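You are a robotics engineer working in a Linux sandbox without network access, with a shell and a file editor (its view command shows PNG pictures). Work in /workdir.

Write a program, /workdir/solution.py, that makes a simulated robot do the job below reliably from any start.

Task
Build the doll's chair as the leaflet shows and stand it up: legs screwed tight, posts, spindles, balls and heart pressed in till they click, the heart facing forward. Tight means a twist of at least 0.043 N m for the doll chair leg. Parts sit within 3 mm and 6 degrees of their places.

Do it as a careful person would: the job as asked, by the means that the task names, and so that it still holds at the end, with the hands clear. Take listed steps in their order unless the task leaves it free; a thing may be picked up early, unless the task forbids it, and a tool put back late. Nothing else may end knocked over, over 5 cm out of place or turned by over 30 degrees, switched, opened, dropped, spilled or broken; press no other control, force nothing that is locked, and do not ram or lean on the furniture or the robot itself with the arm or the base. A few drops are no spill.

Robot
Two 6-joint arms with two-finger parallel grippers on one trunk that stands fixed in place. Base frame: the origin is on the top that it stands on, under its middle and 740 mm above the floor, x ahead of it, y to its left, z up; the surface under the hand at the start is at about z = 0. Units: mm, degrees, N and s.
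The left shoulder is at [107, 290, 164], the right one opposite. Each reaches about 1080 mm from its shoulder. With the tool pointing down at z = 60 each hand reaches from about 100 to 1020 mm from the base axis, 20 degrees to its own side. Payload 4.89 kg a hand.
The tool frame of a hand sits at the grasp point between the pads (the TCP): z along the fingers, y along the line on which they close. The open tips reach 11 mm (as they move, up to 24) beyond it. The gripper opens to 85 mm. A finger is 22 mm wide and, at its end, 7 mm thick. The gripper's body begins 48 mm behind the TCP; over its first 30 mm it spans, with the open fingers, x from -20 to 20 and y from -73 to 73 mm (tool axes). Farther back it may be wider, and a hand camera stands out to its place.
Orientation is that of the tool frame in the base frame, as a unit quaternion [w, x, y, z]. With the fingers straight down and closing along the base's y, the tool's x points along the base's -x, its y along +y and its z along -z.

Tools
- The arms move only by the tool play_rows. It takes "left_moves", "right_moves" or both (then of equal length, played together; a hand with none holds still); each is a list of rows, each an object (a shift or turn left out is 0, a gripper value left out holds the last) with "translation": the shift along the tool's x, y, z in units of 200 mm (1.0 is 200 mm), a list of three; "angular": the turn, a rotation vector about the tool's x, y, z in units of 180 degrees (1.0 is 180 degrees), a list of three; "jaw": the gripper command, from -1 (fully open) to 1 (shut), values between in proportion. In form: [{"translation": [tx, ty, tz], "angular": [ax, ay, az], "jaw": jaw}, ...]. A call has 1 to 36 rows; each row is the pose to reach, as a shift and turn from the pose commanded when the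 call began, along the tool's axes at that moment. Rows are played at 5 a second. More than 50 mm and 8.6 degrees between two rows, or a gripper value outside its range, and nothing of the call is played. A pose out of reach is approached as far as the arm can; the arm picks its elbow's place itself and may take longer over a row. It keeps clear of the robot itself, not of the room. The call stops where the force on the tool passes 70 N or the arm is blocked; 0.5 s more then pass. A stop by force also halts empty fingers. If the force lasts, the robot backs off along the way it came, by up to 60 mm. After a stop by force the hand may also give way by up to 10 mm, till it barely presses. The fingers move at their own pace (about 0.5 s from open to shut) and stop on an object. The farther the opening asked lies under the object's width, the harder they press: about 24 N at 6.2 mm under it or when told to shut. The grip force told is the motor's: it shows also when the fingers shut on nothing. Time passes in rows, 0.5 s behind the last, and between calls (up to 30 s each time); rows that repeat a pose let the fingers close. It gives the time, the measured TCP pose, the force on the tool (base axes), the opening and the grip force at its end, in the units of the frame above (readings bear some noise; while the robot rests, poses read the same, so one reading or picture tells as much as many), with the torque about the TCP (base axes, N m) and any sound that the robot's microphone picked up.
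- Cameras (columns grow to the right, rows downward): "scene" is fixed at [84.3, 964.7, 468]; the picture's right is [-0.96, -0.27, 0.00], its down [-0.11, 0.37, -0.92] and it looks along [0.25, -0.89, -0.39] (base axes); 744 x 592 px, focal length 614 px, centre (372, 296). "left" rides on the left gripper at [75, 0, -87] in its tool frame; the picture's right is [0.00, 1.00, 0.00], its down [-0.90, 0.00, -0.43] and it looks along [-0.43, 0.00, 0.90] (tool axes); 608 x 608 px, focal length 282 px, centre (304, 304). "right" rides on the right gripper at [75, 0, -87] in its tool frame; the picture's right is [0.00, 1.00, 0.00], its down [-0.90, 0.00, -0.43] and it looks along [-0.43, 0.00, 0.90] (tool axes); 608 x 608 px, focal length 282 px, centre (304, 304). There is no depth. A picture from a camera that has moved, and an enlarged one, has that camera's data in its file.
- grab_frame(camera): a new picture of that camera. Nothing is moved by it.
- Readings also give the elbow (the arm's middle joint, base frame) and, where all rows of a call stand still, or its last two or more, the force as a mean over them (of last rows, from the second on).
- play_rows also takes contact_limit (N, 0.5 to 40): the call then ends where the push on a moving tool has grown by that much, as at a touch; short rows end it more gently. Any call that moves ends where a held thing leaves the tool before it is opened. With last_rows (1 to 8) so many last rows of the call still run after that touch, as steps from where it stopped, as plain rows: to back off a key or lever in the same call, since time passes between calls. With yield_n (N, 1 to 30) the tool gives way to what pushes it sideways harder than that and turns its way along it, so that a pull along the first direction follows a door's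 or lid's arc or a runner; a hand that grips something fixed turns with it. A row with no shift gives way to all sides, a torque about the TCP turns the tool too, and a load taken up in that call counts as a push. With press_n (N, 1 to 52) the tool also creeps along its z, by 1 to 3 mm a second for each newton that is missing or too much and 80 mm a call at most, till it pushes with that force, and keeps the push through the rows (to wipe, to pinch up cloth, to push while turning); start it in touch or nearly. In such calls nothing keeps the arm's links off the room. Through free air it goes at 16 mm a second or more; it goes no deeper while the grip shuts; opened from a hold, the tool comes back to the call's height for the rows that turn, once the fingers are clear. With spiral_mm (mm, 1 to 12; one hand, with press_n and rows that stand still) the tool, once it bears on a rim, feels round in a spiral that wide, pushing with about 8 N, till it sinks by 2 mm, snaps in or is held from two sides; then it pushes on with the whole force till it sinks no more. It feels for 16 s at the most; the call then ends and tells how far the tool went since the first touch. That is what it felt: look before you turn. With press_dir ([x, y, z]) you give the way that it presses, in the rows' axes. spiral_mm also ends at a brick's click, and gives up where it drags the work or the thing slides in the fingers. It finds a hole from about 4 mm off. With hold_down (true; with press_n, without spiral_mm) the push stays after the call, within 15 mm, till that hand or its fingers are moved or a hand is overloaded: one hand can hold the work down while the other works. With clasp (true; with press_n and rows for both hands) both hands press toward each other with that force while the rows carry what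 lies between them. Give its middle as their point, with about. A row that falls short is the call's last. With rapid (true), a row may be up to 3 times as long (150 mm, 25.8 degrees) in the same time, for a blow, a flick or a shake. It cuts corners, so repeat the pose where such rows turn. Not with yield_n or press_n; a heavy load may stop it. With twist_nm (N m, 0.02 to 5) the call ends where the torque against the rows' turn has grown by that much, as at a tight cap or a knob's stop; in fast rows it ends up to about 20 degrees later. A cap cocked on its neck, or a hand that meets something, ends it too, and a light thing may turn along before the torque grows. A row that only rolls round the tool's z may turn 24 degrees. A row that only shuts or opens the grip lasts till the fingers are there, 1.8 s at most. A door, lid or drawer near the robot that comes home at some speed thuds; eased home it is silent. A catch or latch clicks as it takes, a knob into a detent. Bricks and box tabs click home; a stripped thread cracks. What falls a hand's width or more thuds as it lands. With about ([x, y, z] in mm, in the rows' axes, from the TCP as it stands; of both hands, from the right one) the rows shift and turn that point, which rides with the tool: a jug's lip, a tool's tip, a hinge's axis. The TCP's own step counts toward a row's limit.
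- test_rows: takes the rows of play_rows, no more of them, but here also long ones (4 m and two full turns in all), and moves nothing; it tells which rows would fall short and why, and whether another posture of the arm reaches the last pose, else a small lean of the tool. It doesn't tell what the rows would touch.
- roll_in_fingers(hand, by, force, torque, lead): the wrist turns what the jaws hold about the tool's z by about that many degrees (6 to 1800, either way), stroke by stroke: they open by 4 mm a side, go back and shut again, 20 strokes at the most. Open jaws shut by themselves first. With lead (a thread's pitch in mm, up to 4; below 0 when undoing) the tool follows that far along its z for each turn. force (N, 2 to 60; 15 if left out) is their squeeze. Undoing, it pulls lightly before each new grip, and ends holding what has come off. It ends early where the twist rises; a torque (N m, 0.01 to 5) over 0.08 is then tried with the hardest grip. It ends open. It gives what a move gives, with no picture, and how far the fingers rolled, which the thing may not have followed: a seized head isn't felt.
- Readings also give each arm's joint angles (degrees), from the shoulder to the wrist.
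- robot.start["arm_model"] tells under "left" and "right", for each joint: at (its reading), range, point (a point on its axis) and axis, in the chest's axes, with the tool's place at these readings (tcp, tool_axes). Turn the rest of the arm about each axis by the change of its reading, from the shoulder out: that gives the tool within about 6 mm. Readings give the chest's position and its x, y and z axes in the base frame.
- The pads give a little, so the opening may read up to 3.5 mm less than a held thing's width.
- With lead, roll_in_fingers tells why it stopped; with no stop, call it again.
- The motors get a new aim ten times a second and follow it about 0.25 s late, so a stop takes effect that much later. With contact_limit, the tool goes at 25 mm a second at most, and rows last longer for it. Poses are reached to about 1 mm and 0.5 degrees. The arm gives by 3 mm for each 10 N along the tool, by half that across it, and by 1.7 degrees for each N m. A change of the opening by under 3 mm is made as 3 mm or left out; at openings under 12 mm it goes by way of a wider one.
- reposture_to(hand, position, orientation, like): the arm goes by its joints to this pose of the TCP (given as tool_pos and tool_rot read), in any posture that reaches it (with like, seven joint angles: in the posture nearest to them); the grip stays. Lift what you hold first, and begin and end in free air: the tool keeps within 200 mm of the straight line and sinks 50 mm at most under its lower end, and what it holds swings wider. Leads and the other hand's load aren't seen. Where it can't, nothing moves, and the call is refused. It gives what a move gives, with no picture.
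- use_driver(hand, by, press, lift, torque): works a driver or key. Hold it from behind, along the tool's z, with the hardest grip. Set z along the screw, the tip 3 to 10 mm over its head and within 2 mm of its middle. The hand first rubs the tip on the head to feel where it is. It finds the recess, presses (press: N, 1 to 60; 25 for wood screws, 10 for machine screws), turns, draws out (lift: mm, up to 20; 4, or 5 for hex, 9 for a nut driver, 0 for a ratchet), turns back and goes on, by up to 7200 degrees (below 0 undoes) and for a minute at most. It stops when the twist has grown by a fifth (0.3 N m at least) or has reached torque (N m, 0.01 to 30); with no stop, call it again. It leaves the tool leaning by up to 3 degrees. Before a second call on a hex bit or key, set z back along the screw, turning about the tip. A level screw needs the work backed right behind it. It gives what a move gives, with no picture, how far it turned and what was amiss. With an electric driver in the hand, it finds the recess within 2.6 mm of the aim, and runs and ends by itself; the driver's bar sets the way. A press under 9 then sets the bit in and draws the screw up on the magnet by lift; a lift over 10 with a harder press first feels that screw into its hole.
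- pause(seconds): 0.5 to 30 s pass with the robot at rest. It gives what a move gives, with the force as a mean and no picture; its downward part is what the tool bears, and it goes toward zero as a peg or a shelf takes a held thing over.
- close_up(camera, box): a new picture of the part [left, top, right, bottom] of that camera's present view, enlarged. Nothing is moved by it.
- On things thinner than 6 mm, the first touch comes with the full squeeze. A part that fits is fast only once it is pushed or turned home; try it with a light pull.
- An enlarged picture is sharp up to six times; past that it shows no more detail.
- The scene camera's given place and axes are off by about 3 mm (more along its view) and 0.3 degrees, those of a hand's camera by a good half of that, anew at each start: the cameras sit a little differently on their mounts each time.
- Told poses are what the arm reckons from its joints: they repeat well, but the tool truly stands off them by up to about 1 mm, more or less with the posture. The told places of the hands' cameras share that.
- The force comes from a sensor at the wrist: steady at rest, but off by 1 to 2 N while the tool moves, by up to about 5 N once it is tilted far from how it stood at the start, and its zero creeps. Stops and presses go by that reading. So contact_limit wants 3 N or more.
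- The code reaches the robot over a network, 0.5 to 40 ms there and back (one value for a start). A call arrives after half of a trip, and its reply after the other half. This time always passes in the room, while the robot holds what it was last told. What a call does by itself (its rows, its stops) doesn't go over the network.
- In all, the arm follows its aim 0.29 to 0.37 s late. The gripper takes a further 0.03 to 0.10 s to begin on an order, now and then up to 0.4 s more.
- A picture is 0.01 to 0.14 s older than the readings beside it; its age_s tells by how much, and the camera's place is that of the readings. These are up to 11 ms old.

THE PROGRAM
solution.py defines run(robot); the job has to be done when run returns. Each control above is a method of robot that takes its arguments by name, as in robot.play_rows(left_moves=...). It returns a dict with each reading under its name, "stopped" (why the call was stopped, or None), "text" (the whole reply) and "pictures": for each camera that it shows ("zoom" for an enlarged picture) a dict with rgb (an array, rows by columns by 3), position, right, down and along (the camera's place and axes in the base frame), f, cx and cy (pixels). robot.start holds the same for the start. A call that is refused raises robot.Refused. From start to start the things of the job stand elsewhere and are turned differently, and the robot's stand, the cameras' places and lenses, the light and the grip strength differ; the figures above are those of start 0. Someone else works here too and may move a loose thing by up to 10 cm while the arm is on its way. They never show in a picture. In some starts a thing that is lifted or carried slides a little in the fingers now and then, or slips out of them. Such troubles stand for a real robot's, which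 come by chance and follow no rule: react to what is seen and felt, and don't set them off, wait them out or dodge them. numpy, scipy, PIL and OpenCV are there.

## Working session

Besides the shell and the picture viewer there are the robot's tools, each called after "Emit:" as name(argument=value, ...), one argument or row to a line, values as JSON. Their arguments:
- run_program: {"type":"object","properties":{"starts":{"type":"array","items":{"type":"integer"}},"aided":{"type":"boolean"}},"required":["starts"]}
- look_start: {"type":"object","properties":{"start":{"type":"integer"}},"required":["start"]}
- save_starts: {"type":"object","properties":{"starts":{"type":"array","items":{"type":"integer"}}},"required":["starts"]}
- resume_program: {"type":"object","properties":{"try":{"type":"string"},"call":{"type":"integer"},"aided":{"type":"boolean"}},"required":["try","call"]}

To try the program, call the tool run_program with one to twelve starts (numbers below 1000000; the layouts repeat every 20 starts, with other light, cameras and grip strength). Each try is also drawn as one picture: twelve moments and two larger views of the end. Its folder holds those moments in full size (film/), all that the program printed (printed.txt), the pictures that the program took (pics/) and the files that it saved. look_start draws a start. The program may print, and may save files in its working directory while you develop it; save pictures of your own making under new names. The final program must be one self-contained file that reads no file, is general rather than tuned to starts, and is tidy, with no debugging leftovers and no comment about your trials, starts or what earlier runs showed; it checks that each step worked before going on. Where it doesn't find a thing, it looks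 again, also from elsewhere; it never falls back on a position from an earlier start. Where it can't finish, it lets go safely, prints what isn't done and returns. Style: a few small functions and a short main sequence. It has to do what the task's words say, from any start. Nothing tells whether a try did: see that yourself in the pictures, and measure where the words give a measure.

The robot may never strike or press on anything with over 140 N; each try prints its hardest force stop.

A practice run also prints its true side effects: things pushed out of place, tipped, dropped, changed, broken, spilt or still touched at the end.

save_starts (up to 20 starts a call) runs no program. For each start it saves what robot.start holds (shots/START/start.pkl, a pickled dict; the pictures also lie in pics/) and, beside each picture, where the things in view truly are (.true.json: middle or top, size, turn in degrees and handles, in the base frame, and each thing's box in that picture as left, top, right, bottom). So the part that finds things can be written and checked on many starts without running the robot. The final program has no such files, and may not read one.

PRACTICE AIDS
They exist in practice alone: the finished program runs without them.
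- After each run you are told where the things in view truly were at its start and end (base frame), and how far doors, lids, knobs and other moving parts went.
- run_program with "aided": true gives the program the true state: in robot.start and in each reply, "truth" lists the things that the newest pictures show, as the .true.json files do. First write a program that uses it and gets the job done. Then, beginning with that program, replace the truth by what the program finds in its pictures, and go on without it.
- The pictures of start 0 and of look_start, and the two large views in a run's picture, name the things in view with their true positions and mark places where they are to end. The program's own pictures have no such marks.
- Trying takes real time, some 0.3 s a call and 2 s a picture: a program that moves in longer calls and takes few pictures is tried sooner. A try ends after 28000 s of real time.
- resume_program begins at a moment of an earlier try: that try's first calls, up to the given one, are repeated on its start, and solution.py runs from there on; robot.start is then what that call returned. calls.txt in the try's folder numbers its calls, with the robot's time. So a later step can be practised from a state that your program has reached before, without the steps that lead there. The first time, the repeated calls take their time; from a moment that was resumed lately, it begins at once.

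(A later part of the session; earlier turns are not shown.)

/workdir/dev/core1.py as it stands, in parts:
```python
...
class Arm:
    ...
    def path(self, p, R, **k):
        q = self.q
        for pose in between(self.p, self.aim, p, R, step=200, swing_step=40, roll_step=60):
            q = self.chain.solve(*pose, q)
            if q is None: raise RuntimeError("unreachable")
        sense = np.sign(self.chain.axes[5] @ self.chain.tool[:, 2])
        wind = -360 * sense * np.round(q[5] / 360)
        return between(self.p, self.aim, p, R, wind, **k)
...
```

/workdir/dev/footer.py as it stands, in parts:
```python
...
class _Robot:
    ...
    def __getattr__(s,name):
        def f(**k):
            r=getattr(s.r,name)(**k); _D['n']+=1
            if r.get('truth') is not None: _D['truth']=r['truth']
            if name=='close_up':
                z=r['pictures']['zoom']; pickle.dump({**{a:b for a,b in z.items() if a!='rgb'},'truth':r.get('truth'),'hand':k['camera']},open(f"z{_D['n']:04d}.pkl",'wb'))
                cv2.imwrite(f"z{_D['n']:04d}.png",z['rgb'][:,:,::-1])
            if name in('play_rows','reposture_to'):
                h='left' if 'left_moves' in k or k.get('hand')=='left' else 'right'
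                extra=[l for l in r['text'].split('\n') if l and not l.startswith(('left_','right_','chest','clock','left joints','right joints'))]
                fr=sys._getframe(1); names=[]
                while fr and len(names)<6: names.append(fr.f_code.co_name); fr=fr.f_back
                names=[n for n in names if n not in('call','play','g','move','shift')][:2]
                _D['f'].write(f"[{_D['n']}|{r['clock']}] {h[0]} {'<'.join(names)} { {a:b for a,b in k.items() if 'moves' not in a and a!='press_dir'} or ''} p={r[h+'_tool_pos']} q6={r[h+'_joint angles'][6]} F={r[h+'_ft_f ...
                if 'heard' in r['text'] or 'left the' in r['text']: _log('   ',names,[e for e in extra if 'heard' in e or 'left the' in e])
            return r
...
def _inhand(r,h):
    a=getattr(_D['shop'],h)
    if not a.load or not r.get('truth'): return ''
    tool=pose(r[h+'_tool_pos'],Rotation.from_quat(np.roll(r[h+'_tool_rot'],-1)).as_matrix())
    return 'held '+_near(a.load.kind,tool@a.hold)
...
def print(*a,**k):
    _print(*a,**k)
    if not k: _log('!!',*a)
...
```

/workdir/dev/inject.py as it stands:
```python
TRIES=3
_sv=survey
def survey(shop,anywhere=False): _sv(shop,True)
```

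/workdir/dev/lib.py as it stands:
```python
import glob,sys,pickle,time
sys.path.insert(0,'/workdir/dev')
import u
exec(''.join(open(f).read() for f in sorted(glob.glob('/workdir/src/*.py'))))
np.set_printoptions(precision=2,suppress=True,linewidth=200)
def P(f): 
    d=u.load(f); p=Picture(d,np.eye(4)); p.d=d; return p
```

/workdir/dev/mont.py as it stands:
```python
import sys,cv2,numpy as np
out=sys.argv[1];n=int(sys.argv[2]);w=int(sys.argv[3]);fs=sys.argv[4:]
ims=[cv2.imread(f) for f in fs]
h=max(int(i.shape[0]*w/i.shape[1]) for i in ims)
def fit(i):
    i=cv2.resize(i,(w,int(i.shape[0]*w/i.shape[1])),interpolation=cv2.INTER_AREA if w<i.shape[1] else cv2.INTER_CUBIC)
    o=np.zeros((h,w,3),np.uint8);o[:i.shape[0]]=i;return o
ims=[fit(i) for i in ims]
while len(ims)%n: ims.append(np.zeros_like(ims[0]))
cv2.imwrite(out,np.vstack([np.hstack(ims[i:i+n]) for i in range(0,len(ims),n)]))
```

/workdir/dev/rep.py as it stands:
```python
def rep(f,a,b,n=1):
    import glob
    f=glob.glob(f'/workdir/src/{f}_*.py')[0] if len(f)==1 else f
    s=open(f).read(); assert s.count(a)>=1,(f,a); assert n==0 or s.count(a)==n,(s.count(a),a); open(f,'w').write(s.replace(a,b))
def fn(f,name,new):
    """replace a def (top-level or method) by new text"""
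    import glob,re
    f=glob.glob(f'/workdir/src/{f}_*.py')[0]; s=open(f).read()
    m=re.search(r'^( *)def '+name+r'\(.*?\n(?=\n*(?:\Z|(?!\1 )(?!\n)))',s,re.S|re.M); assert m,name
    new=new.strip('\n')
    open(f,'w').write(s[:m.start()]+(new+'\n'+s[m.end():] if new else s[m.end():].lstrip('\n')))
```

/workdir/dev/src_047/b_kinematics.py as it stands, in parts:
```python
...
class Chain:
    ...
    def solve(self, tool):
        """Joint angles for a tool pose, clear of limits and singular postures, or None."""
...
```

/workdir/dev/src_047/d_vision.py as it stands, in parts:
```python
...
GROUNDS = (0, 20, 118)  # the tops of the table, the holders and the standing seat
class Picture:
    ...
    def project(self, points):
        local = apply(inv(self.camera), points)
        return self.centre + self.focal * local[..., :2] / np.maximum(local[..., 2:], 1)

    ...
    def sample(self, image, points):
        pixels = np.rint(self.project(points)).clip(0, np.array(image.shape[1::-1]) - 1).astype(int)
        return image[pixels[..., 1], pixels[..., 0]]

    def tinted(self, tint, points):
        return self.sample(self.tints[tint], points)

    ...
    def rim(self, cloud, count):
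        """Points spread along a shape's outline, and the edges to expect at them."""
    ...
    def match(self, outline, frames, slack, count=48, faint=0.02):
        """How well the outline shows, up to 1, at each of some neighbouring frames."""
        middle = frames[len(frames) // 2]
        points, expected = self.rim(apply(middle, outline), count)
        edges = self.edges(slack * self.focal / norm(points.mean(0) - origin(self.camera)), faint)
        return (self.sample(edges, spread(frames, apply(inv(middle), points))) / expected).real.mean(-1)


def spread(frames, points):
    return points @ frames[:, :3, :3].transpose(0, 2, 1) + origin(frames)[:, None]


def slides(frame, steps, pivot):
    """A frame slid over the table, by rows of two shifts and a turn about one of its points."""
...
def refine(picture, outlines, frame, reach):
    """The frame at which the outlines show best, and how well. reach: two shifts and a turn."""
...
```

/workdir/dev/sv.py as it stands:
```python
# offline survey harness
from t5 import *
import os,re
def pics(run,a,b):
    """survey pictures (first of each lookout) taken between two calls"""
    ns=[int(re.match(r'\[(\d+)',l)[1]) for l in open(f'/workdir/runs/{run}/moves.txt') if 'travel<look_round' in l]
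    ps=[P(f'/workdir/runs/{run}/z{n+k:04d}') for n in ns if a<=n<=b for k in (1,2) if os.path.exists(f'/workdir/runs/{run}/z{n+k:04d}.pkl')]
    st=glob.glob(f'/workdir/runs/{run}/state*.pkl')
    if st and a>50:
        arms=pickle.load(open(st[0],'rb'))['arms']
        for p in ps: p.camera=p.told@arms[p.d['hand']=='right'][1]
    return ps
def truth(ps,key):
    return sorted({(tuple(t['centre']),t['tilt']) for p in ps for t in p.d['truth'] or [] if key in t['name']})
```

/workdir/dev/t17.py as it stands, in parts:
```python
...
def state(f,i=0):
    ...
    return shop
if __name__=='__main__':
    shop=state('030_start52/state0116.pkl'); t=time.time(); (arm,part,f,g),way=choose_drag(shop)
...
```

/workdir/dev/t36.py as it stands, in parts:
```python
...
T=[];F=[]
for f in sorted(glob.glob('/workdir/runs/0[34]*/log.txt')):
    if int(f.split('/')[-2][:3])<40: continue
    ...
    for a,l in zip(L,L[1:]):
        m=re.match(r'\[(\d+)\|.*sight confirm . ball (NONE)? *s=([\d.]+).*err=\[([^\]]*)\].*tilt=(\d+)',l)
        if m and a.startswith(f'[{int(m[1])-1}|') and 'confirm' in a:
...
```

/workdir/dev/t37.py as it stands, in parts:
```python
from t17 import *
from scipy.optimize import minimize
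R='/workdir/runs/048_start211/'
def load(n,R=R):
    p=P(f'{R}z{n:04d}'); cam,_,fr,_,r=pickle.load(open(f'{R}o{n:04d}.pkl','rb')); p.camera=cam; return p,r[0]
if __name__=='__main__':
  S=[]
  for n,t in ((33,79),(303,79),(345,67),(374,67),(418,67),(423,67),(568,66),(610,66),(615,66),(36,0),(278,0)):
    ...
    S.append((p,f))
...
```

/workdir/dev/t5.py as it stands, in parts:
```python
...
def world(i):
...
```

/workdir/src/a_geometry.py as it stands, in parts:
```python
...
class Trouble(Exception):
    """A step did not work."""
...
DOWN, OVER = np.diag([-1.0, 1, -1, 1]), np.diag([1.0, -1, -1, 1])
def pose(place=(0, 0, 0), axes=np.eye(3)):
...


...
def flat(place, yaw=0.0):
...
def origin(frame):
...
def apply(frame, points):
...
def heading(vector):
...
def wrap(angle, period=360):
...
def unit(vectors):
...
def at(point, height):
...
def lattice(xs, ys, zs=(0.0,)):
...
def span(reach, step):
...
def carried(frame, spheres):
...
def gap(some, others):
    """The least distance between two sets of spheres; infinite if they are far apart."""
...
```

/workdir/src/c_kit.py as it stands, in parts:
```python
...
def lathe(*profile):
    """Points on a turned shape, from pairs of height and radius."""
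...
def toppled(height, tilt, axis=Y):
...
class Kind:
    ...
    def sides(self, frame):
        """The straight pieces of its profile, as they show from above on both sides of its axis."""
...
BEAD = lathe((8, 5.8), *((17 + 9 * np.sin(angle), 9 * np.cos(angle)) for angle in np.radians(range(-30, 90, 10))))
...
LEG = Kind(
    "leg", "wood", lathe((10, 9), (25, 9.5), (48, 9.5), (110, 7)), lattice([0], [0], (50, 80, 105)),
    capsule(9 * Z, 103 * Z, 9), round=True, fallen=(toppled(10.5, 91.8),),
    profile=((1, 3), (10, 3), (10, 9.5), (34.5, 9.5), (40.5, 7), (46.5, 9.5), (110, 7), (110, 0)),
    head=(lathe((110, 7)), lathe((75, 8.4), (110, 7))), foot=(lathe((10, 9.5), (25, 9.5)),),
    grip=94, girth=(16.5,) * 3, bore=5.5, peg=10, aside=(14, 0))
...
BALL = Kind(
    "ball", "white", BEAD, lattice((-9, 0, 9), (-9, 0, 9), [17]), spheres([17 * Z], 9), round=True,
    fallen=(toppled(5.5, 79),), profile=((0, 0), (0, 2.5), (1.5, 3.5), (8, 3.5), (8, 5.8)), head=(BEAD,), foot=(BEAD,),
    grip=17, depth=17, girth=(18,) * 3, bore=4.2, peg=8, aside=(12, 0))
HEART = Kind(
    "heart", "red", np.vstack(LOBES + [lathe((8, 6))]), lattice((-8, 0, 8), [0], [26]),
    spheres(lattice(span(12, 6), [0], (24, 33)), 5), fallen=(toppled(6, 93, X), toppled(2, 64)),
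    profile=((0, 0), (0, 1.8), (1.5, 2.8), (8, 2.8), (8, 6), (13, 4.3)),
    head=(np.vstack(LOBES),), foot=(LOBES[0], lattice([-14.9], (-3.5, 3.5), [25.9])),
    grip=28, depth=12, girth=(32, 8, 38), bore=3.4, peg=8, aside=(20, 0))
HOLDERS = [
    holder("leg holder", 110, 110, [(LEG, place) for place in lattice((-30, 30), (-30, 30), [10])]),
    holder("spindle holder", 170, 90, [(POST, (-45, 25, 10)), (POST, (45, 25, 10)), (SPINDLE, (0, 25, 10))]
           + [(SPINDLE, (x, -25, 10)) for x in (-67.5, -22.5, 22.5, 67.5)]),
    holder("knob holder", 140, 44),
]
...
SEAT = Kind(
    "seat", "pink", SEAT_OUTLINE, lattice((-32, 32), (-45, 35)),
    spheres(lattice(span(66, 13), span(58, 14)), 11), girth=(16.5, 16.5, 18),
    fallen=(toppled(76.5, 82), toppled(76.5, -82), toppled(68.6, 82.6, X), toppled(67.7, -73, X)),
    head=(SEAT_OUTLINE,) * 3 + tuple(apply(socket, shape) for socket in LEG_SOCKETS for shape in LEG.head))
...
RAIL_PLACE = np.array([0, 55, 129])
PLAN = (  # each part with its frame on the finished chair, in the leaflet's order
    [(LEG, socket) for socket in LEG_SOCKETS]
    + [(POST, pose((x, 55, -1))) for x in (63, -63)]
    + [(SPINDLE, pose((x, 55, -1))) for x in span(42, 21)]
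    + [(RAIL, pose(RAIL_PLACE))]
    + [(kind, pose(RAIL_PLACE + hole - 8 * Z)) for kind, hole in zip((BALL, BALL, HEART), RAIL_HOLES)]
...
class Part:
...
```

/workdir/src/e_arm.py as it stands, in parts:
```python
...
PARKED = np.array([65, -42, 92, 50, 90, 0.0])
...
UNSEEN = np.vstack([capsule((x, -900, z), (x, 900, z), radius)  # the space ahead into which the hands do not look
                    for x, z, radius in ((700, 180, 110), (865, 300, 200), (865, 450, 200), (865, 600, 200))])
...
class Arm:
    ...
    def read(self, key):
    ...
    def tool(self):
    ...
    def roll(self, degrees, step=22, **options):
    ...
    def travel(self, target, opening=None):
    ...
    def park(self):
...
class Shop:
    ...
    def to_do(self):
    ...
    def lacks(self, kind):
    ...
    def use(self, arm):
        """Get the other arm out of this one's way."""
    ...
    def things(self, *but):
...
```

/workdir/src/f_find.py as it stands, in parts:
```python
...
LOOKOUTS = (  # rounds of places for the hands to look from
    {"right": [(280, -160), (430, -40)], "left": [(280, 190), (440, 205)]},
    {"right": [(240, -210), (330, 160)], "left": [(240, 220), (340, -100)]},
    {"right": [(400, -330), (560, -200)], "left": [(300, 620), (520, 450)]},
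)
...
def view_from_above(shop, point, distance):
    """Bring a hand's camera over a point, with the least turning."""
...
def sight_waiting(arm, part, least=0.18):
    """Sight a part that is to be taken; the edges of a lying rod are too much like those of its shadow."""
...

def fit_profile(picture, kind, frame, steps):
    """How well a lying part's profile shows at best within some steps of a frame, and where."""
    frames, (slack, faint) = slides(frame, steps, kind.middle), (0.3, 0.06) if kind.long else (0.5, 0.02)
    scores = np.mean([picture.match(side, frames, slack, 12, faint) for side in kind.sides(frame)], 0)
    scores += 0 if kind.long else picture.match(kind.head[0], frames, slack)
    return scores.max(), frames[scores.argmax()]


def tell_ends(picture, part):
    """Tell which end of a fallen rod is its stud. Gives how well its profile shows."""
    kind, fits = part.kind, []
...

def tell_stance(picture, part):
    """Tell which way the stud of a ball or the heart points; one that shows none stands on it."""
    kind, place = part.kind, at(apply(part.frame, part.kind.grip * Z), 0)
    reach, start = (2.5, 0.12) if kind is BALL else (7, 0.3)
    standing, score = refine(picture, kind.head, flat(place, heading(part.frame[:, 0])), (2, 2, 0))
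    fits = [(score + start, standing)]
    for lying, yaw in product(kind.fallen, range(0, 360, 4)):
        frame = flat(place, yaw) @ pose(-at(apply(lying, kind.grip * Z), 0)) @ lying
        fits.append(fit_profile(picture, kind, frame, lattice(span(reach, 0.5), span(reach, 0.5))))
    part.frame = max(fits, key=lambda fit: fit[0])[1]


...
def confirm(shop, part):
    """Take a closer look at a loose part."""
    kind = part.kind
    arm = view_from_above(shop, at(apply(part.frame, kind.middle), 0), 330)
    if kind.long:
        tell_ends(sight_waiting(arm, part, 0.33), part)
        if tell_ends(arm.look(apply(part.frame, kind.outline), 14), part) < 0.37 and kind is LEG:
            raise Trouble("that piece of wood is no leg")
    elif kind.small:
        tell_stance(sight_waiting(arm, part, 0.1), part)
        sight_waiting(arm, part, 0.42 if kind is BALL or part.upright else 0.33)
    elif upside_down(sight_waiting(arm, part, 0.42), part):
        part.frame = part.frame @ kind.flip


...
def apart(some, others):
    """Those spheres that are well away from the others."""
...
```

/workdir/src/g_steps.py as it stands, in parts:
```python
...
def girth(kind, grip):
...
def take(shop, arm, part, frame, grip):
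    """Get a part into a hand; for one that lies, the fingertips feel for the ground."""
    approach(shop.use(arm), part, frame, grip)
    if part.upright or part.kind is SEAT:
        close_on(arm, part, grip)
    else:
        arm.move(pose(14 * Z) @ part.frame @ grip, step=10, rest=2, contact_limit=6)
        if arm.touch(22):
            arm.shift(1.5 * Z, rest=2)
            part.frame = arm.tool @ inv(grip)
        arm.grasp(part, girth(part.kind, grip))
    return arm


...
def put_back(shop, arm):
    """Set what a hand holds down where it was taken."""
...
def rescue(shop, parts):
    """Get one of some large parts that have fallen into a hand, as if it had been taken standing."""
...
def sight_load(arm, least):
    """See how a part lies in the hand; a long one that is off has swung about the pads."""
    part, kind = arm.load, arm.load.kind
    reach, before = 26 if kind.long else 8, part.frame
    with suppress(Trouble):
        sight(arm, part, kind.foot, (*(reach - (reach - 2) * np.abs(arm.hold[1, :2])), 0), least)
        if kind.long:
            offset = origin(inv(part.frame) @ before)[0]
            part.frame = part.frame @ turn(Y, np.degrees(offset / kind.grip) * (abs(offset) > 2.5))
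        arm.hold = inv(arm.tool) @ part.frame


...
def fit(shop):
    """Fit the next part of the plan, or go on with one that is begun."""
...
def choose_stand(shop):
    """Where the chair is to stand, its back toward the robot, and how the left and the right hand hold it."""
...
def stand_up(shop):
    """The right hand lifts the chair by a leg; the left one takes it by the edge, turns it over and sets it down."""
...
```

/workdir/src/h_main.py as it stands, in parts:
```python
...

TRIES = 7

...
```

```bash
cd /workdir/dev; cat > t38.py <<'E'
from t37 import *
import lib
def stance(p,f):
    kind=BALL; place=at(apply(f,17*Z),0); fits=[]
    for lying,yaw in product(L,range(0,360,4)):
        frame = flat(place, yaw) @ pose(-at(apply(lying, kind.grip * Z), 0)) @ lying
        fits.append(fit_profile(p, kind, frame, lattice(span(2.5, 0.5), span(2.5, 0.5))))
    s,g=max(fits,key=lambda x:x[0]); 
    return round(float(s),2),round(np.degrees(np.arccos(g[2,2]))),round(heading(g[:,2])),round(float(refine(p,BALL.head,g,(3,3,0))[1]),2),[round(float(max(p.match(BALL.head[0],slides(g,lattice(span(1,.2),span(1,.2)),0*Z),sl,72,fa))),2) for sl,fa in((.3,.02),(.3,.005),(.15,.005),(.6,.005))]
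L=(toppled(5.5,79),toppled(3.2,67))
BALL.head=(lathe((8,5.8),(13,8.5),(17,9),(21,8.2),(25,4.8),(26,1)),)
for n in (33,316,345,374,418,568,610,0,572,578,378,362,589,381,384,352,349):
    if n: print(n,*stance(*load(n)))
    else: print()
E
python3 t38.py; cd ../runs/048_start211; python3 ../../dev/mont.py ../../dev/m.jpg 6 200 o0572.jpg o0578.jpg o0378.jpg o0362.jpg o0589.jpg o0381.jpg
```

```text
33 0.81 79 172 0.46 [0.46, 0.47, 0.47, 0.5]
316 0.67 79 120 0.37 [0.34, 0.35, 0.35, 0.43]
345 0.75 79 92 0.45 [0.4, 0.42, 0.42, 0.51]
374 0.66 67 96 0.52 [0.5, 0.52, 0.52, 0.58]
418 0.81 67 96 0.53 [0.52, 0.54, 0.54, 0.57]
568 0.71 79 112 0.39 [0.38, 0.4, 0.4, 0.45]
610 0.81 67 96 0.56 [0.54, 0.56, 0.56, 0.63]

572 0.59 79 -92 0.37 [0.26, 0.3, 0.3, 0.33]
578 0.7 79 180 0.37 [0.24, 0.25, 0.25, 0.29]
378 0.52 67 -112 0.27 [0.25, 0.28, 0.28, 0.25]
362 0.45 67 -104 0.28 [0.27, 0.29, 0.29, 0.28]
589 0.42 79 0 0.26 [0.25, 0.25, 0.25, 0.29]
381 0.49 67 84 0.3 [0.27, 0.29, 0.29, 0.24]
384 0.48 79 -60 0.22 [0.2, 0.21, 0.21, 0.23]
352 0.38 67 120 0.2 [0.18, 0.21, 0.21, 0.21]
349 0.45 67 180 0.26 [0.24, 0.29, 0.29, 0.33]
```

View /workdir/dev/m.jpg

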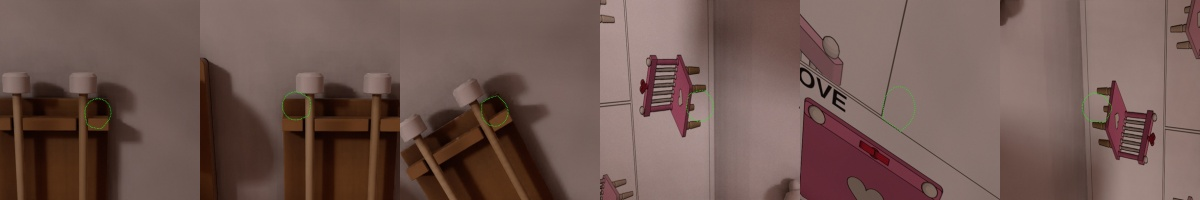

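```bash
cd /workdir/dev; cat > t39.py <<'E'
from t37 import *
import re
NEW=lathe((8,5.8),(13,8.5),(17,9),(21,8.2),(25,4.8),(26,1))
out={}
for R in glob.glob('/workdir/runs/04[678]*/')+glob.glob('/workdir/runs/028*/'):
    for l in open(R+'log.txt'):
        m=re.match(r'\[(\d+)\|.*sight (take|load|approach) . ball .*err=\[([^\]]*)\].*tilt=[01]$',l)
        if m:
            n=int(m[1]); p=P(f'{R}z{n:04d}'); cam,_,fr,reach,r=pickle.load(open(f'{R}o{n:04d}.pkl','rb')); p.camera=cam
            true=origin(r[0])-np.array(m[3].split(),float)
            for k,o in(('old',BEAD),('new',NEW)):
                f,s=refine(p,[o],fr,reach); out.setdefault((m[2]=='load',k),[]).append([*((origin(f)-true)@f[:3,:2]),s])
for k,v in out.items(): v=np.array(v); print(k,len(v),v.mean(0),v.std(0),np.abs(v).max(0),v[:,2].min())
E
python3 t39.py
```

```text
(False, 'old') 13 [-0.22  0.04  0.47] [0.46 0.61 0.06] [0.97 0.99 0.64] 0.3849235148454463
(False, 'new') 13 [-0.27  0.04  0.61] [0.45 0.62 0.06] [1.   1.02 0.71] 0.4913468762670142
(True, 'old') 24 [-0.48 -0.05  0.37] [0.55 0.62 0.04] [1.53 1.07 0.48] 0.2986126285585133
(True, 'new') 24 [-0.43  0.    0.46] [0.55 0.57 0.02] [1.48 1.13 0.5 ] 0.40722163767431035
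```

```bash
cd /workdir/dev; cat > e.py <<'E'
from rep import *
rep('c',[l for l in open('/workdir/src/c_kit.py') if l.startswith('BEAD =')][0],'BEAD = lathe((8, 5.8), (13, 8.5), (17, 9), (21, 8.2), (25, 4.8), (26, 1))\n')
rep('c','''    fallen=(toppled(5.5, 79),), profile=((0, 0), (0, 2.5), (1.5, 3.5), (8, 3.5), (8, 5.8)), head=(BEAD,), foot=(BEAD,),
    grip=17,''','''    fallen=(toppled(5.5, 79), toppled(3.2, 67)), profile=((0, 0), (0, 2.5), (1.5, 3.5), (8, 3.5), (8, 5.8)),
    head=(BEAD,), foot=(BEAD,), grip=17,''')
rep('f','(2.5, 0.12) if kind is BALL','(4, 0.12) if kind is BALL')
rep('f','''        sight_waiting(arm, part, 0.42 if kind is BALL or part.upright else 0.33)
''','''        picture = sight_waiting(arm, part, 0.42 if part.upright else 0.34)
        if picture.tinted(kind.tint, apply(part.frame, kind.grip * Z) + lathe((0, 4))).mean() < 0.6:
            raise Trouble(f"that is no {kind.name}")
''')
rep('g','''    reach, before = 26 if kind.long else 8, part.frame
    with suppress(Trouble):''','''    reach, before = 26 if kind.long else 8, part.frame
    if unit(origin(inv(arm.hold) @ arm.lens.camera) - kind.middle)[2] < 0.4:  # seen from the side, it tells nothing
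        return
    with suppress(Trouble):''')
rep('h','TRIES = 7','TRIES = 9')
E
python3 e.py; sed -i 's/\\(take\\|load/\\(approach\\|take\\|load/' sh; cat > t38.py <<'E'
from t37 import *
for n in (33,316,345,374,418,568,610,36,0,572,578,378,362,589,381,384,352,349):
    if n:
        p,f=load(n); part=Part(BALL,f); tell_stance(p,part); g,s=refine(p,BALL.head,part.frame,(10,10,0))
        print(n,round(np.degrees(np.arccos(g[2,2]))),round(heading(g[:,2])),round(float(s),2),p.tinted('white', apply(g, 17 * Z) + lathe((0, 4))).mean().round(2))
    else: print()
E
python3 t38.py; ./mk runs/047_start217/state0576.pkl; echo "TRIES=3" > inject.py
```

```text
33 79 172 0.47 1.0
316 79 120 0.35 1.0
345 79 92 0.43 1.0
374 67 96 0.53 1.0
418 67 96 0.54 1.0
568 79 112 0.39 1.0
610 67 96 0.56 1.0
36 0 0 0.64 1.0

572 79 -92 0.37 0.0
578 79 180 0.37 0.0
378 67 -112 0.27 0.0
362 79 104 0.31 1.0
589 79 0 0.26 1.0
381 67 76 0.26 1.0
384 79 -60 0.2 0.61
352 79 144 0.16 1.0
349 67 180 0.24 1.0
1864 solution.py
```

Emit:
resume_program(
  try="047_start217",
  call=576,
  aided=true,
)

```text
start 217: the program ran to its end; ended at 1469 s after 145 calls; force stops 0; side effects: none; picture: runs/049_start217/film.png
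truly, at the start (base frame, mm): doll chair seat middle [359.0, 68.0, 9.0], turned 92.0 degrees; chair top rail middle [167.0, 38.0, 14.0], turned -155.0 degrees; doll chair leg middle [163.0, 279.0, 65.0], turned -77.0 degrees; doll chair leg middle [176.0, 221.0, 65.0], turned -77.0 degrees; doll chair leg middle [222.0, 293.0, 65.0], turned -77.0 degrees; doll chair leg middle [235.0, 234.0, 65.0], turned -77.0 degrees; chair back post middle [399.0, -113.0, 81.0], turned 114.0 degrees; chair back post middle [436.0, -195.0, 81.0], turned 114.0 degrees; chair spindle middle [417.0, -154.0, 79.0], turned 114.0 degrees; chair spindle middle [344.0, -113.0, 79.0], turned 114.0 degrees; chair spindle middle [363.0, -154.0, 79.0], turned 114.0 degrees; chair spindle middle [381.0, -195.0, 79.0], turned 114.0 degrees; chair spindle middle [399.0, -236.0, 79.0], turned 114.0 degrees; chair ball finial middle [202.0, 369.0, 13.0], turned -97.0 degrees; chair ball finial middle [470.0, -7.0, 13.0], turned -52.0 degrees; wooden heart middle [369.0, 176.0, 19.0], turned -157.0 degrees
truly, at the end (base frame, mm): doll chair seat middle [344.0, 38.0, 109.0], turned 59.0 degrees; chair top rail middle [297.0, 67.0, 252.0], turned -121.0 degrees; doll chair leg middle [347.0, 100.0, 55.0], turned -121.0 degrees; doll chair leg middle [356.0, -34.0, 55.0], turned -106.0 degrees; doll chair leg middle [290.0, 6.0, 55.0], turned -106.0 degrees; chair back post middle [264.0, 12.0, 179.0], turned 59.0 degrees; chair back post middle [330.0, 120.0, 179.0], turned 61.0 degrees; chair spindle middle [319.0, 102.0, 177.0], turned -164.0 degrees; chair spindle middle [286.0, 48.0, 177.0], turned 62.0 degrees; chair spindle middle [297.0, 66.0, 177.0], turned 74.0 degrees; chair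 spindle middle [308.0, 84.0, 177.0], turned 148.0 degrees; chair spindle middle [275.0, 30.0, 177.0], turned -93.0 degrees; chair ball finial middle [330.0, 121.0, 271.0], turned -159.0 degrees; chair ball finial middle [265.0, 13.0, 271.0], turned -21.0 degrees; wooden heart middle [297.0, 67.0, 277.0], turned -121.0 degrees
The chair is built.
```

```bash
cd /workdir; dev/sh 049_start217 200 30
```

```text
[2|1194] D10 [7|1207] hold right [ 423.7 -135.5 24.1] [ 0.7 0.7 -0.1] grip [-19.8 0. 55. ] [1. 0. 0.1]
[19|1241] passed to left at [296.5 59.1 280. ] source [220. 120. 0.]
[36|1271] D11 [60|1320] D12 [85|1360] D13 [112|1411] D14 [138|1460] D15 [141|1462] sight check_chair l top rail s=0.68 d=[-1. 0. 0.] at [296.9 66.1 238. ] err=[-0.1 -0.9 0. ] dyaw=0.2 tilt=0
[142|1462] sight check_chair l ball s=0.71 d=[ 0.2 -0.1 0. ] at [265.3 13. 258. ] err=[ 0.3 -0. 0. ] tilt=0
[143|1462] sight check_chair l ball s=0.74 d=[-0. -0. 0.] at [329.6 121. 258. ] err=[-0.4 0. 0. ] tilt=0
[144|1462] sight check_chair l heart s=0.87 d=[-0. -0.1 0. ] at [297.4 66.9 258. ] err=[ 0.4 -0.1 0. ] dyaw=0.2 tilt=0
[144|1462] !! The chair is built.
```

```bash
cd /workdir; dev/mv 049_start217 4 20 | cut -c1-175; r=runs/048_start211; cd dev; cat > t38.py <<'E'
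from t37 import *
ims=[]
for n in (316,568):
    p,f=load(n); place=at(apply(f,17*Z),0)
    for lying in BALL.fallen:
        print(n,[(yaw,round(float(fit_profile(p,BALL,flat(place, yaw) @ pose(-at(apply(lying, 17 * Z), 0)) @ lying,lattice(span(4,.5),span(4,.5)))[0]),2)) for yaw in range(84,128,4)])
E
python3 t38.py
```

```text
[5|1202.9] r take<rescue {6} p=[462.9,-93.7,51.0] q6=-22.6 F=[0.2,0.4,0.5] T=[-0.05,0.01,0.03] w=22.4 g=0.1 
[6|1205.7] r touch<take {3} p=[463.1,-93.7,28.7] q6=-22.6 F=[0.4,0.8,0.5] T=[-0.12,0.05,0.02] w=22.4 g=0.1 
[7|1206.8] r grasp<take p=[463.2,-93.6,28.8] q6=-22.6 F=[0.8,0.7,0.2] T=[-0.06,0.05,0.02] w=8.0 g=42.7 
[8|1208.2] r lift<rescue p=[462.8,-93.4,53.6] q6=-22.5 F=[0.1,0.5,-0.2] T=[-0.09,-0.01,-0.01] w=8.0 g=43.7 held err=[-0.3 -0. 1.8] dyaw=0.0 tilt=99
[9|1209.3] r lift<rescue p=[462.8,-93.5,61.6] q6=-23.0 F=[-0.2,0.1,-0.1] T=[-0.03,-0.03,0.01] w=8.0 g=42.6 held err=[-0.3 -0.1 1.8] dyaw=0.0 tilt=99
[10|1217.5] r travel<pass_on p=[266.6,18.1,346.0] q6=120.2 F=[0.5,0.6,-2.0] T=[0.16,0.16,0.12] w=8.0 g=43.0 held err=[ 0.5 -0.9 -0.4] dyaw=0.0 tilt=54
[11|1220.8] r travel<pass_on p=[305.0,47.6,335.8] q6=150.6 F=[1.1,0.2,-1.2] T=[0.12,0.0,0.18] w=8.0 g=43.0 held err=[ 0.6 -1.7 -0.6] dyaw=0.0 tilt=1
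[12|1226.1] l travel<approach p=[300.4,59.7,459.6] q6=-108.1 F=[-1.1,-0.2,-0.5] T=[0.03,-0.17,0.0] w=21.6 g=0.1 
[14|1227.4] l close_on<hand_over p=[296.5,59.0,453.3] q6=-107.6 F=[-0.7,0.0,-0.4] T=[0.0,-0.12,0.01] w=21.6 g=0.1 
[15|1230.8] l ease<close_on {6} p=[296.4,59.3,397.9] q6=-107.7 F=[-0.6,-0.3,-0.2] T=[0.04,-0.1,0.0] w=21.6 g=0.0 
[16|1231.8] l grasp<close_on p=[296.6,59.1,398.1] q6=-107.8 F=[0.1,-1.6,0.2] T=[-0.07,-0.23,0.0] w=7.6 g=42.7 
[17|1232.9] r release<let_go p=[304.7,47.9,335.7] q6=150.2 F=[0.4,0.1,-1.0] T=[0.09,0.01,0.1] w=23.6 g=0.0 
[18|1234.2] r let_go<hand_over p=[335.1,2.4,328.0] q6=158.8 F=[0.2,0.2,-1.3] T=[0.13,0.05,0.09] w=23.6 g=0.1 
[19|1241.4] r travel<fold p=[-14.2,-259.1,485.2] q6=151.3 F=[0.3,0.7,-0.9] T=[-0.1,0.04,0.01] w=23.6 g=0.0 
[20|1244.3] l travel<carry p=[350.5,83.2,390.8] q6=-88.6 F=[-0.9,-0.6,-0.6] T=[0.08,-0.15,0.0] w=7.6 g=42.4 held err=[-0.3 -0.6 0.7] dyaw=0.0 tilt=1
316 [(84, 0.52), (88, 0.55), (92, 0.48), (96, 0.59), (100, 0.61), (104, 0.45), (108, 0.53), (112, 0.6), (116, 0.58), (120, 0.67), (124, 0.62)]
316 [(84, 0.56), (88, 0.58), (92, 0.47), (96, 0.66), (100, 0.46), (104, 0.43), (108, 0.42), (112, 0.47), (116, 0.55), (120, 0.57), (124, 0.52)]
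568 [(84, 0.62), (88, 0.64), (92, 0.64), (96, 0.64), (100, 0.59), (104, 0.55), (108, 0.61), (112, 0.71), (116, 0.7), (120, 0.6), (124, 0.55)]
568 [(84, 0.61), (88, 0.66), (92, 0.6), (96, 0.69), (100, 0.51), (104, 0.6), (108, 0.62), (112, 0.58), (116, 0.54), (120, 0.57), (124, 0.57)]
```

```bash
cd /workdir/dev; cat > t38.py <<'E'
from t37 import *
ims=[]
for n in (316,568):
    p,f=load(n); place=at(apply(f,17*Z),0); row=[]
    c=p.project(apply(f,14*Z)).astype(int); k=2.5; crop=cv2.resize(p.rgb[c[1]-80:c[1]+80,c[0]-80:c[0]+80,::-1],None,fx=k,fy=k,interpolation=cv2.INTER_CUBIC); row.append(crop)
    for lying,yaw in zip(BALL.fallen,(120 if n==316 else 112,96)):
        s,g=fit_profile(p,BALL,flat(place, yaw) @ pose(-at(apply(lying, 17 * Z), 0)) @ lying,lattice(span(4,.5),span(4,.5))); im=crop.copy()
        print([round(float(p.match(o,g[None],.5,12)[0]),2) for o in BALL.sides(g)],p.match(BEAD,g[None],.5))
        for o in BALL.sides(g)+[BEAD]:
            for q in p.project(p.rim(apply(g,o),40 if o is BEAD else 8)[0]): cv2.circle(im,tuple(np.rint((q-c+80.5)*k).astype(int).tolist()),1,(0,255,0),-1)
        row.append(im)
    ims.append(np.hstack(row))
cv2.imwrite('m.jpg',np.vstack(ims))
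E
python3 t38.py
```

```text
[0.7, 0.66, 0.78, 0.53, 0.38, -0.19, -0.27, 0.24] [0.32]
[-0.02, -0.45, 0.35, 0.79, 0.47, 0.21, -0.04, -0.03] [0.5]
[0.61, 0.45, 0.57, 0.54, 0.1, -0.14, 0.52, -0.04] [0.38]
[-0.15, -0.01, 0.52, 0.79, -0.03, 0.47, 0.07, -0.08] [0.5]
```

View /workdir/dev/m.jpg

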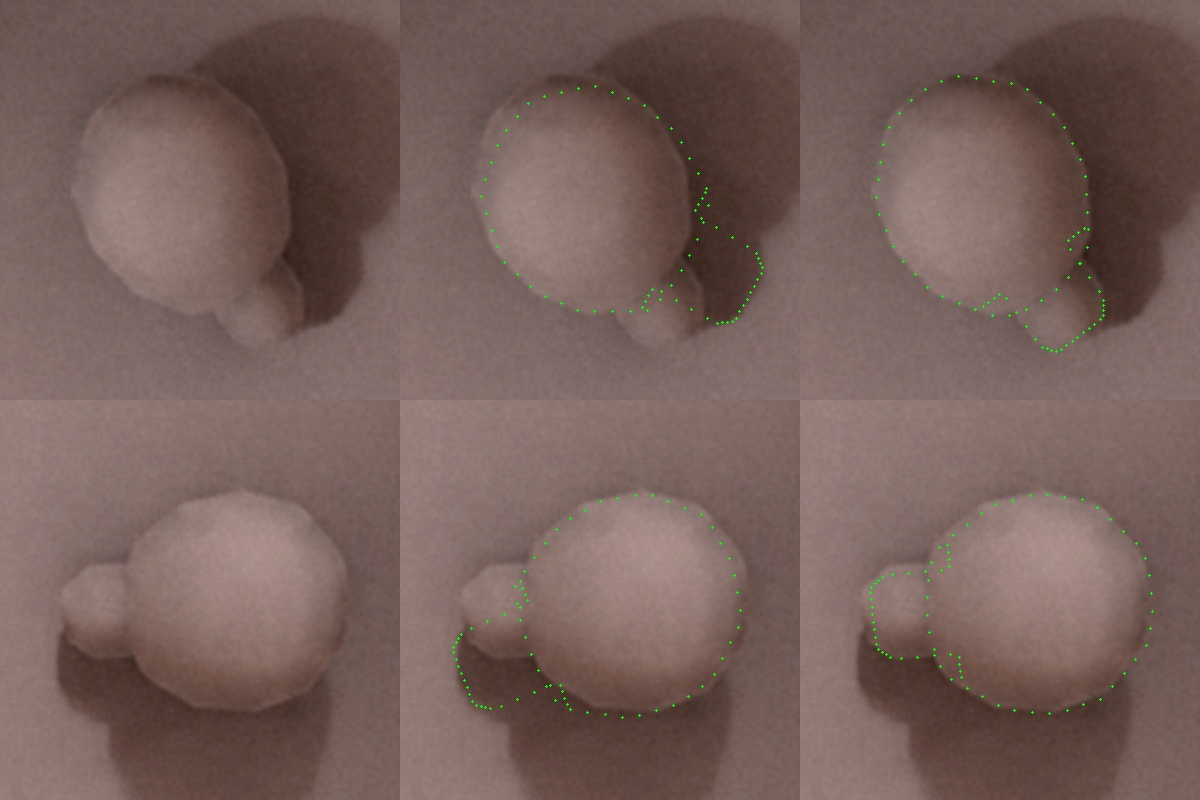

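```bash
cd /workdir/dev; cat > t40.py <<'E'
from t37 import *
import re
kind={'ball':BALL,'heart':HEART}[sys.argv[1]]; stud=lathe(*kind.profile[1:4]); seen=0
def sc(p,f,steps):
    F=slides(f,steps,kind.middle); lv=p.sample(p.light[...,0],spread(F,np.array([3*Z,kind.grip*Z])))
    return np.c_[p.match(kind.head[0],F,.5),p.match(stud,F,.5,32),(lv[:,1]-lv[:,0]).clip(.2,.6)-.2]
for R in sorted(glob.glob('/workdir/runs/0[34]*/log.txt')):
    L=open(R).read().split('\n'); R=R[:-7]; last=None
    for l in L:
        m=re.match(r'\[(\d+)\|.*sight confirm . '+kind.name+r' .*err=\[([^\]]*)\].*tilt=(\d+)',l)
        if m and norm(np.array(m[2].split(),float))<9:
            n,t=int(m[1]),int(m[3])
            if last==n-1: continue
            last=n
            if t<5:
                seen+=1
                if seen%8: continue
            p,f=load(n,R); place=at(apply(f,kind.grip*Z),0); reach=4 if kind is BALL else 7
            st=refine(p,kind.head,flat(place,heading(f[:,0])),(2,2,0))[1]
            C=list(product(kind.fallen,range(0,360,4)))
            A=np.array([sc(p,flat(place, yaw) @ pose(-at(apply(lying, kind.grip * Z), 0)) @ lying,lattice(span(reach,.5),span(reach,.5))) for lying,yaw in C])
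            out=[]
            for w in ((1,.5,0),(1,.5,-.4),(1,1,-.5)):
                s=(A@w).max(1); i=s.argmax(); far=[abs(wrap(y-C[i][1]))>9 or (a is not C[i][0] and kind is HEART) for a,y in C]
                out.append(f'{np.degrees(np.arccos(C[i][0][2,2])):.0f}/{C[i][1]:3d} {s[i]-st:5.2f} m{s[i]-s[far].max():.2f}')
            print(R[-13:-1],n,'tilt',t,f'{st:.2f}',' | '.join(out))
E
(python3 t40.py ball > o1.txt & python3 t40.py heart > o2.txt; wait); cat o1.txt o2.txt
```

```text
/032_start52 105 tilt 0 0.69 67/148 -0.16 m0.03 | 79/  8 -0.20 m0.02 | 79/180 -0.17 m0.00
/034_start77 71 tilt 0 0.77 67/ 28 -0.19 m0.00 | 79/ 92 -0.26 m0.02 | 79/ 12 -0.24 m0.00
/035_start77 62 tilt 0 0.82 79/ 36 -0.19 m0.05 | 79/ 36 -0.24 m0.04 | 79/ 36 -0.20 m0.05
/035_start77 572 tilt 0 0.74 67/300 -0.22 m0.01 | 67/312 -0.27 m0.00 | 67/300 -0.25 m0.00
/037_start77 249 tilt 0 0.78 79/344 -0.26 m0.01 | 79/160 -0.32 m0.00 | 79/160 -0.29 m0.02
/038_start77 237 tilt 0 0.76 79/304 -0.19 m0.01 | 79/304 -0.24 m0.02 | 79/304 -0.21 m0.02
/038_start77 431 tilt 79 0.37 79/192  0.31 m0.14 | 79/192  0.31 m0.20 | 79/192  0.49 m0.26
/038_start77 490 tilt 79 0.41 79/192  0.28 m0.13 | 79/192  0.28 m0.16 | 79/192  0.41 m0.13
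/038_start77 541 tilt 79 0.46 79/192  0.29 m0.15 | 79/192  0.29 m0.21 | 79/192  0.41 m0.28
/038_start77 572 tilt 79 0.42 79/192  0.38 m0.20 | 79/192  0.38 m0.25 | 79/192  0.52 m0.34
/039_start77 88 tilt 79 0.40 79/212  0.24 m0.10 | 79/212  0.24 m0.15 | 79/212  0.39 m0.20
/046_start77 537 tilt 0 0.74 79/240 -0.20 m0.02 | 79/240 -0.26 m0.02 | 79/240 -0.20 m0.02
/046_start77 786 tilt 0 0.75 79/292 -0.21 m0.00 | 79/248 -0.30 m0.01 | 79/248 -0.20 m0.06
047_start211 319 tilt 0 0.65 79/ 64 -0.15 m0.00 | 79/ 64 -0.15 m0.01 | 79/ 64 -0.09 m0.03
047_start217 473 tilt 0 0.79 79/ 36 -0.22 m0.02 | 79/ 36 -0.27 m0.01 | 79/ 36 -0.22 m0.02
047_start217 756 tilt 0 0.77 79/ 12 -0.17 m0.04 | 79/ 12 -0.21 m0.03 | 79/ 16 -0.18 m0.04
048_start211 32 tilt 79 0.37 79/172  0.33 m0.21 | 79/172  0.33 m0.21 | 79/172  0.49 m0.21
048_start211 315 tilt 67 0.38 67/ 96  0.24 m0.08 | 67/ 96  0.24 m0.12 | 67/ 96  0.34 m0.16
048_start211 344 tilt 67 0.39 67/ 96  0.26 m0.12 | 67/ 96  0.26 m0.17 | 67/ 96  0.38 m0.18
048_start211 373 tilt 67 0.39 67/ 96  0.21 m0.08 | 67/ 96  0.21 m0.09 | 67/ 96  0.30 m0.06
048_start211 417 tilt 67 0.40 67/ 96  0.26 m0.09 | 67/ 96  0.26 m0.12 | 67/ 96  0.36 m0.14
048_start211 567 tilt 66 0.41 79/ 96  0.24 m0.09 | 79/ 96  0.24 m0.09 | 79/ 96  0.36 m0.10
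048_start211 609 tilt 66 0.40 79/ 92  0.20 m0.06 | 79/ 92  0.20 m0.09 | 79/ 84  0.26 m0.02
/034_start77 74 tilt 0 0.76 64/ 24 -0.05 m0.08 | 64/ 24 -0.05 m0.08 | 64/ 24 -0.02 m0.06
/035_start77 575 tilt 0 0.71 64/ 20 -0.08 m0.01 | 64/ 20 -0.08 m0.01 | 64/ 20 -0.02 m0.02
/038_start77 240 tilt 0 0.74 64/204 -0.01 m0.04 | 64/204 -0.01 m0.04 | 64/204  0.05 m0.05
/039_start77 294 tilt 0 0.71 64/ 24 -0.10 m0.05 | 64/ 24 -0.10 m0.05 | 64/ 20 -0.08 m0.04
/042_start77 91 tilt 94 0.07 93/200  0.71 m0.24 | 93/200  0.71 m0.24 | 93/200  1.04 m0.49
/043_start77 89 tilt 94 0.11 93/ 76  0.64 m0.24 | 93/ 76  0.64 m0.24 | 93/ 76  0.89 m0.24
/043_start77 105 tilt 94 0.11 93/108  0.60 m0.22 | 93/108  0.60 m0.22 | 93/108  0.89 m0.40
/043_start77 143 tilt 94 0.12 93/104  0.60 m0.21 | 93/104  0.60 m0.21 | 93/104  0.88 m0.39
/046_start77 727 tilt 0 0.67 64/ 24 -0.03 m0.03 | 64/ 24 -0.03 m0.03 | 64/ 24  0.04 m0.03
047_start217 353 tilt 0 0.82 64/ 24 -0.17 m0.05 | 64/ 24 -0.17 m0.05 | 64/ 24 -0.15 m0.04
047_start218 325 tilt 0 0.72 64/244 -0.16 m0.01 | 64/244 -0.16 m0.01 | 64/240 -0.14 m0.02
```

```bash
cd /workdir/dev; cat > e.py <<'E'
from rep import *
fn('f','fit_profile','''
def fit_profile(picture, kind, frame, steps):
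    """How well a lying part's profile shows at best within some steps of a frame, and where."""
    frames = slides(frame, steps, kind.middle)
    if kind.long:
        scores = np.mean([picture.match(side, frames, 0.3, 12, 0.06) for side in kind.sides(frame)], 0)
    else:
        scores = picture.match(kind.head[0], frames, 0.5) + picture.match(lathe(*kind.profile), frames, 0.5, 32) / 2
    return scores.max(), frames[scores.argmax()]
''')
fn('f','tell_stance','''
def tell_stance(picture, part):
    """Tell which way the stud of a ball or the heart points; one that shows none stands on it."""
    kind, place = part.kind, at(apply(part.frame, part.kind.grip * Z), 0)
    standing, score = refine(picture, kind.head, flat(place, heading(part.frame[:, 0])), (2, 2, 0))
    fits, steps = [(score + 0.08, standing)], span(kind.girth[0] / 4.5, 0.5)
    for lying, yaw in product(kind.fallen, range(0, 360, 4)):
        frame = flat(place, yaw) @ pose(-at(apply(lying, kind.grip * Z), 0)) @ lying
        fits.append(fit_profile(picture, kind, frame, lattice(steps, steps)))
    part.frame = max(fits, key=lambda fit: fit[0])[1]
''')
rep('c','profile=((0, 0), (0, 2.5), (1.5, 3.5), (8, 3.5), (8, 5.8))','profile=((0, 2.5), (1.5, 3.5), (8, 3.5))')
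rep('c','profile=((0, 0), (0, 1.8), (1.5, 2.8), (8, 2.8), (8, 6), (13, 4.3))','profile=((0, 1.8), (1.5, 2.8), (8, 2.8))')
E
python3 e.py; grep -n "def tell_stance" -A12 ../src/f_find.py | head -3; grep -n "place = \|, 0), 330" ../src/f_find.py
```

```text
76:def tell_stance(picture, part):
77-    """Tell which way the stud of a ball or the heart points; one that shows none stands on it."""
78-    kind, place = part.kind, at(apply(part.frame, part.kind.grip * Z), 0)
78:    kind, place = part.kind, at(apply(part.frame, part.kind.grip * Z), 0)
96:    arm = view_from_above(shop, at(apply(part.frame, kind.middle), 0), 330)
```

```bash
cd /workdir/dev; cat > e.py <<'E'
from rep import *
rep('f','''    kind, place = part.kind, at(apply(part.frame, part.kind.grip * Z), 0)
''','''    kind, ground = part.kind, max(height for height in GROUNDS if height < origin(part.frame)[2] + 8)
    place = at(apply(part.frame, kind.grip * Z), ground)
''')
E
python3 e.py; cat > kin.py <<'E'
# kinematic-only rehearsal:  kin.py plain|drop seeds...
from t17 import *
import lib,json
G=lib.__dict__
def setpose(a,T):
    q=a.chain.solve(T)
    if q is None: raise Trouble(f'IK {sys._getframe(2).f_code.co_name}<{sys._getframe(3).f_code.co_name}')
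    s=a.shop.state; s[a.name+'_joint angles']=np.insert(q,2,0); s[a.name+'_tool_pos']=origin(T); s[a.name+'_tool_rot']=np.roll(Rotation.from_matrix(T[:3,:3]).as_quat(),1); a.aim=T
    if a.load: a.load.frame=T@a.hold
def play(a,poses,opening=None,**k):
    setpose(a,poses[-1])
    if opening is not None: a.shop.state[a.name+'_grip_width']=opening
    return 'contact_limit' in k and k['contact_limit']<5
def grasp(a,part,w):
    a.shop.state[a.name+'_grip_width']=w; a.load,a.hold,a.source=part,inv(a.tool)@part.frame,part.frame
def touch(a,d):
    setpose(a,a.source@inv(a.hold) if a.load else pose(-15.5*Z)@a.aim); return True
Arm.play,Arm.grasp,Arm.touch=play,grasp,touch; Arm.press=lambda *a:0
for n in 'sight_waiting sight_chair upside_down screw press_home seat_rail'.split(): G[n]=lambda *a:None
G['line_up']=lambda shop,arm,socket: shop.seat.frame@socket
G['feel_in']=lambda arm,home:setpose(arm,home@inv(arm.hold))
def confirm(shop,part):
    k=part.kind; part.frame=flat(at(origin(part.frame),0),heading(part.frame[:,2])-heading(k.fallen[0][:,2]))@k.fallen[0]
    view_from_above(shop,at(apply(part.frame,k.middle),0),330); shop.note+='d'
G['confirm']=confirm
def tour(shop):
    n=0
    for arm in (shop.right,shop.left):
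        for place in LOOKOUTS[0][arm.name]:
            with suppress(Trouble): shop.use(arm).travel(pose(at(place,430))@DOWN); n+=1
    if n<4: shop.note+=f'(tour{n})'
def make(seed):
    i=seed%20; shop=world(i); rng=np.random.default_rng(seed); shop.note=''
    for p in shop.parts: p.frame=pose([*rng.normal(0,2,2),0])@p.frame
    f=[f for f in sorted(glob.glob('/workdir/runs/*/survey*.pkl')) if int(f.split('/')[-2][9:])%20==i and int(f.split('/')[-2][:3])>=25]
    if f:
        c,parts=pickle.load(open(f[-1],'rb')); shop.parts+=[Part(HOLDERS[2],fr) for n,fr in parts if n=='knob holder']; shop.clutter=apart(np.vstack([UNSEEN,c[c[:,3]<6]]),shop.known)
    for a in shop.arms: setpose(a,a.chain.tool(PARKED))
    return shop,rng
def drop(shop,rng):
    part=[p for p in shop.parts if p.kind is shop.next][0]; k=part.kind; a=origin(part.frame); b=origin(shop.seat.frame@shop.to_do[0][1])
    while True:
        c=at(a+(b-a)*rng.uniform(0,1)**2+rng.normal(0,55,3),0); lying=k.fallen[0]
        f=flat(c,rng.uniform(0,360))@pose(-at(apply(lying,k.middle),0))@lying
        if gap(carried(f,k.bulk),shop.things(part))>0 and 110<c[0]<520: part.frame=f; return part
if __name__=='__main__':
  mode=sys.argv[1]
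  for seed in range(*map(int,sys.argv[2:])):
    shop,rng=make(seed); t0=time.time(); part=None
    try:
        if mode=='plain':
            while shop.to_do:
                if len(shop.seat.fitted)==4: tour(shop); stand_up(shop)
                if shop.lacks(shop.next): shop.seat.fitted.append(shop.to_do[0])
                else: fit(shop)
            view_from_above(shop, apply(shop.seat.frame, RAIL_PLACE), 150)
            for a in shop.arms: a.park()
        else:
            n=rng.choice([3,3,5,10,10,11,13,14]) if mode=='drop' else 4
            if n>4:
                fn=f'/tmp/stand{seed%20}.pkl'; shop.seat.fitted=PLAN[:4]; shop.parts=[p for p in shop.parts if p.kind is not LEG]
                if not os.path.exists(fn): pickle.dump(choose_stand(shop)[0],open(fn,'wb'))
                shop.seat.frame=pickle.load(open(fn,'rb'))
            shop.seat.fitted=PLAN[:n]
            for p in list(shop.parts):
                if p.kind.grip and sum(q.kind is p.kind for q in shop.parts)>sum(k is p.kind for k,_ in shop.to_do): shop.parts.remove(p)
            if n==4:
                part=shop.seat; c=origin(part.frame)
                while True:
                    j=rng.integers(4); part.frame=flat(at(c+rng.normal(0,45,3),0),rng.uniform(0,360))@SEAT.fallen[j]
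                    if gap(carried(part.frame,part.bulk),shop.things(part))>0: break
                shop.note+=str(j); tour(shop); put_back(shop,rescue(shop,[part]))
            else:
                part=drop(shop,rng); shop.note+=f'{part.kind.name} {apply(part.frame,part.kind.middle)[:2].round()} rel{apply(inv(shop.seat.frame)@part.frame,part.kind.middle)[:2].round()} '; tour(shop); fit(shop)
        print(seed,f'ok {time.time()-t0:.0f}s',shop.note,flush=True)
    except Trouble as e: print(seed,f'FAIL {time.time()-t0:.0f}s',len(shop.seat.fitted),shop.note,e,flush=True)
E
(timeout 560 python3 kin.py plain 0 10 > o1.txt 2>&1 & timeout 560 python3 kin.py plain 10 20 > o2.txt 2>&1; wait); cat o1.txt o2.txt | tr '\n' ';'
```

```text
0 ok 21s ;1 ok 33s ;2 ok 44s ;3 ok 39s ;4 ok 60s ;5 ok 28s ;6 ok 43s ;7 ok 25s ;8 ok 22s ;9 ok 23s ;10 ok 23s ;11 ok 22s ;12 ok 28s ;13 ok 25s ;14 ok 18s ;15 ok 42s ;16 ok 22s ;17 ok 24s ;18 ok 23s ;19 ok 27s ;
```

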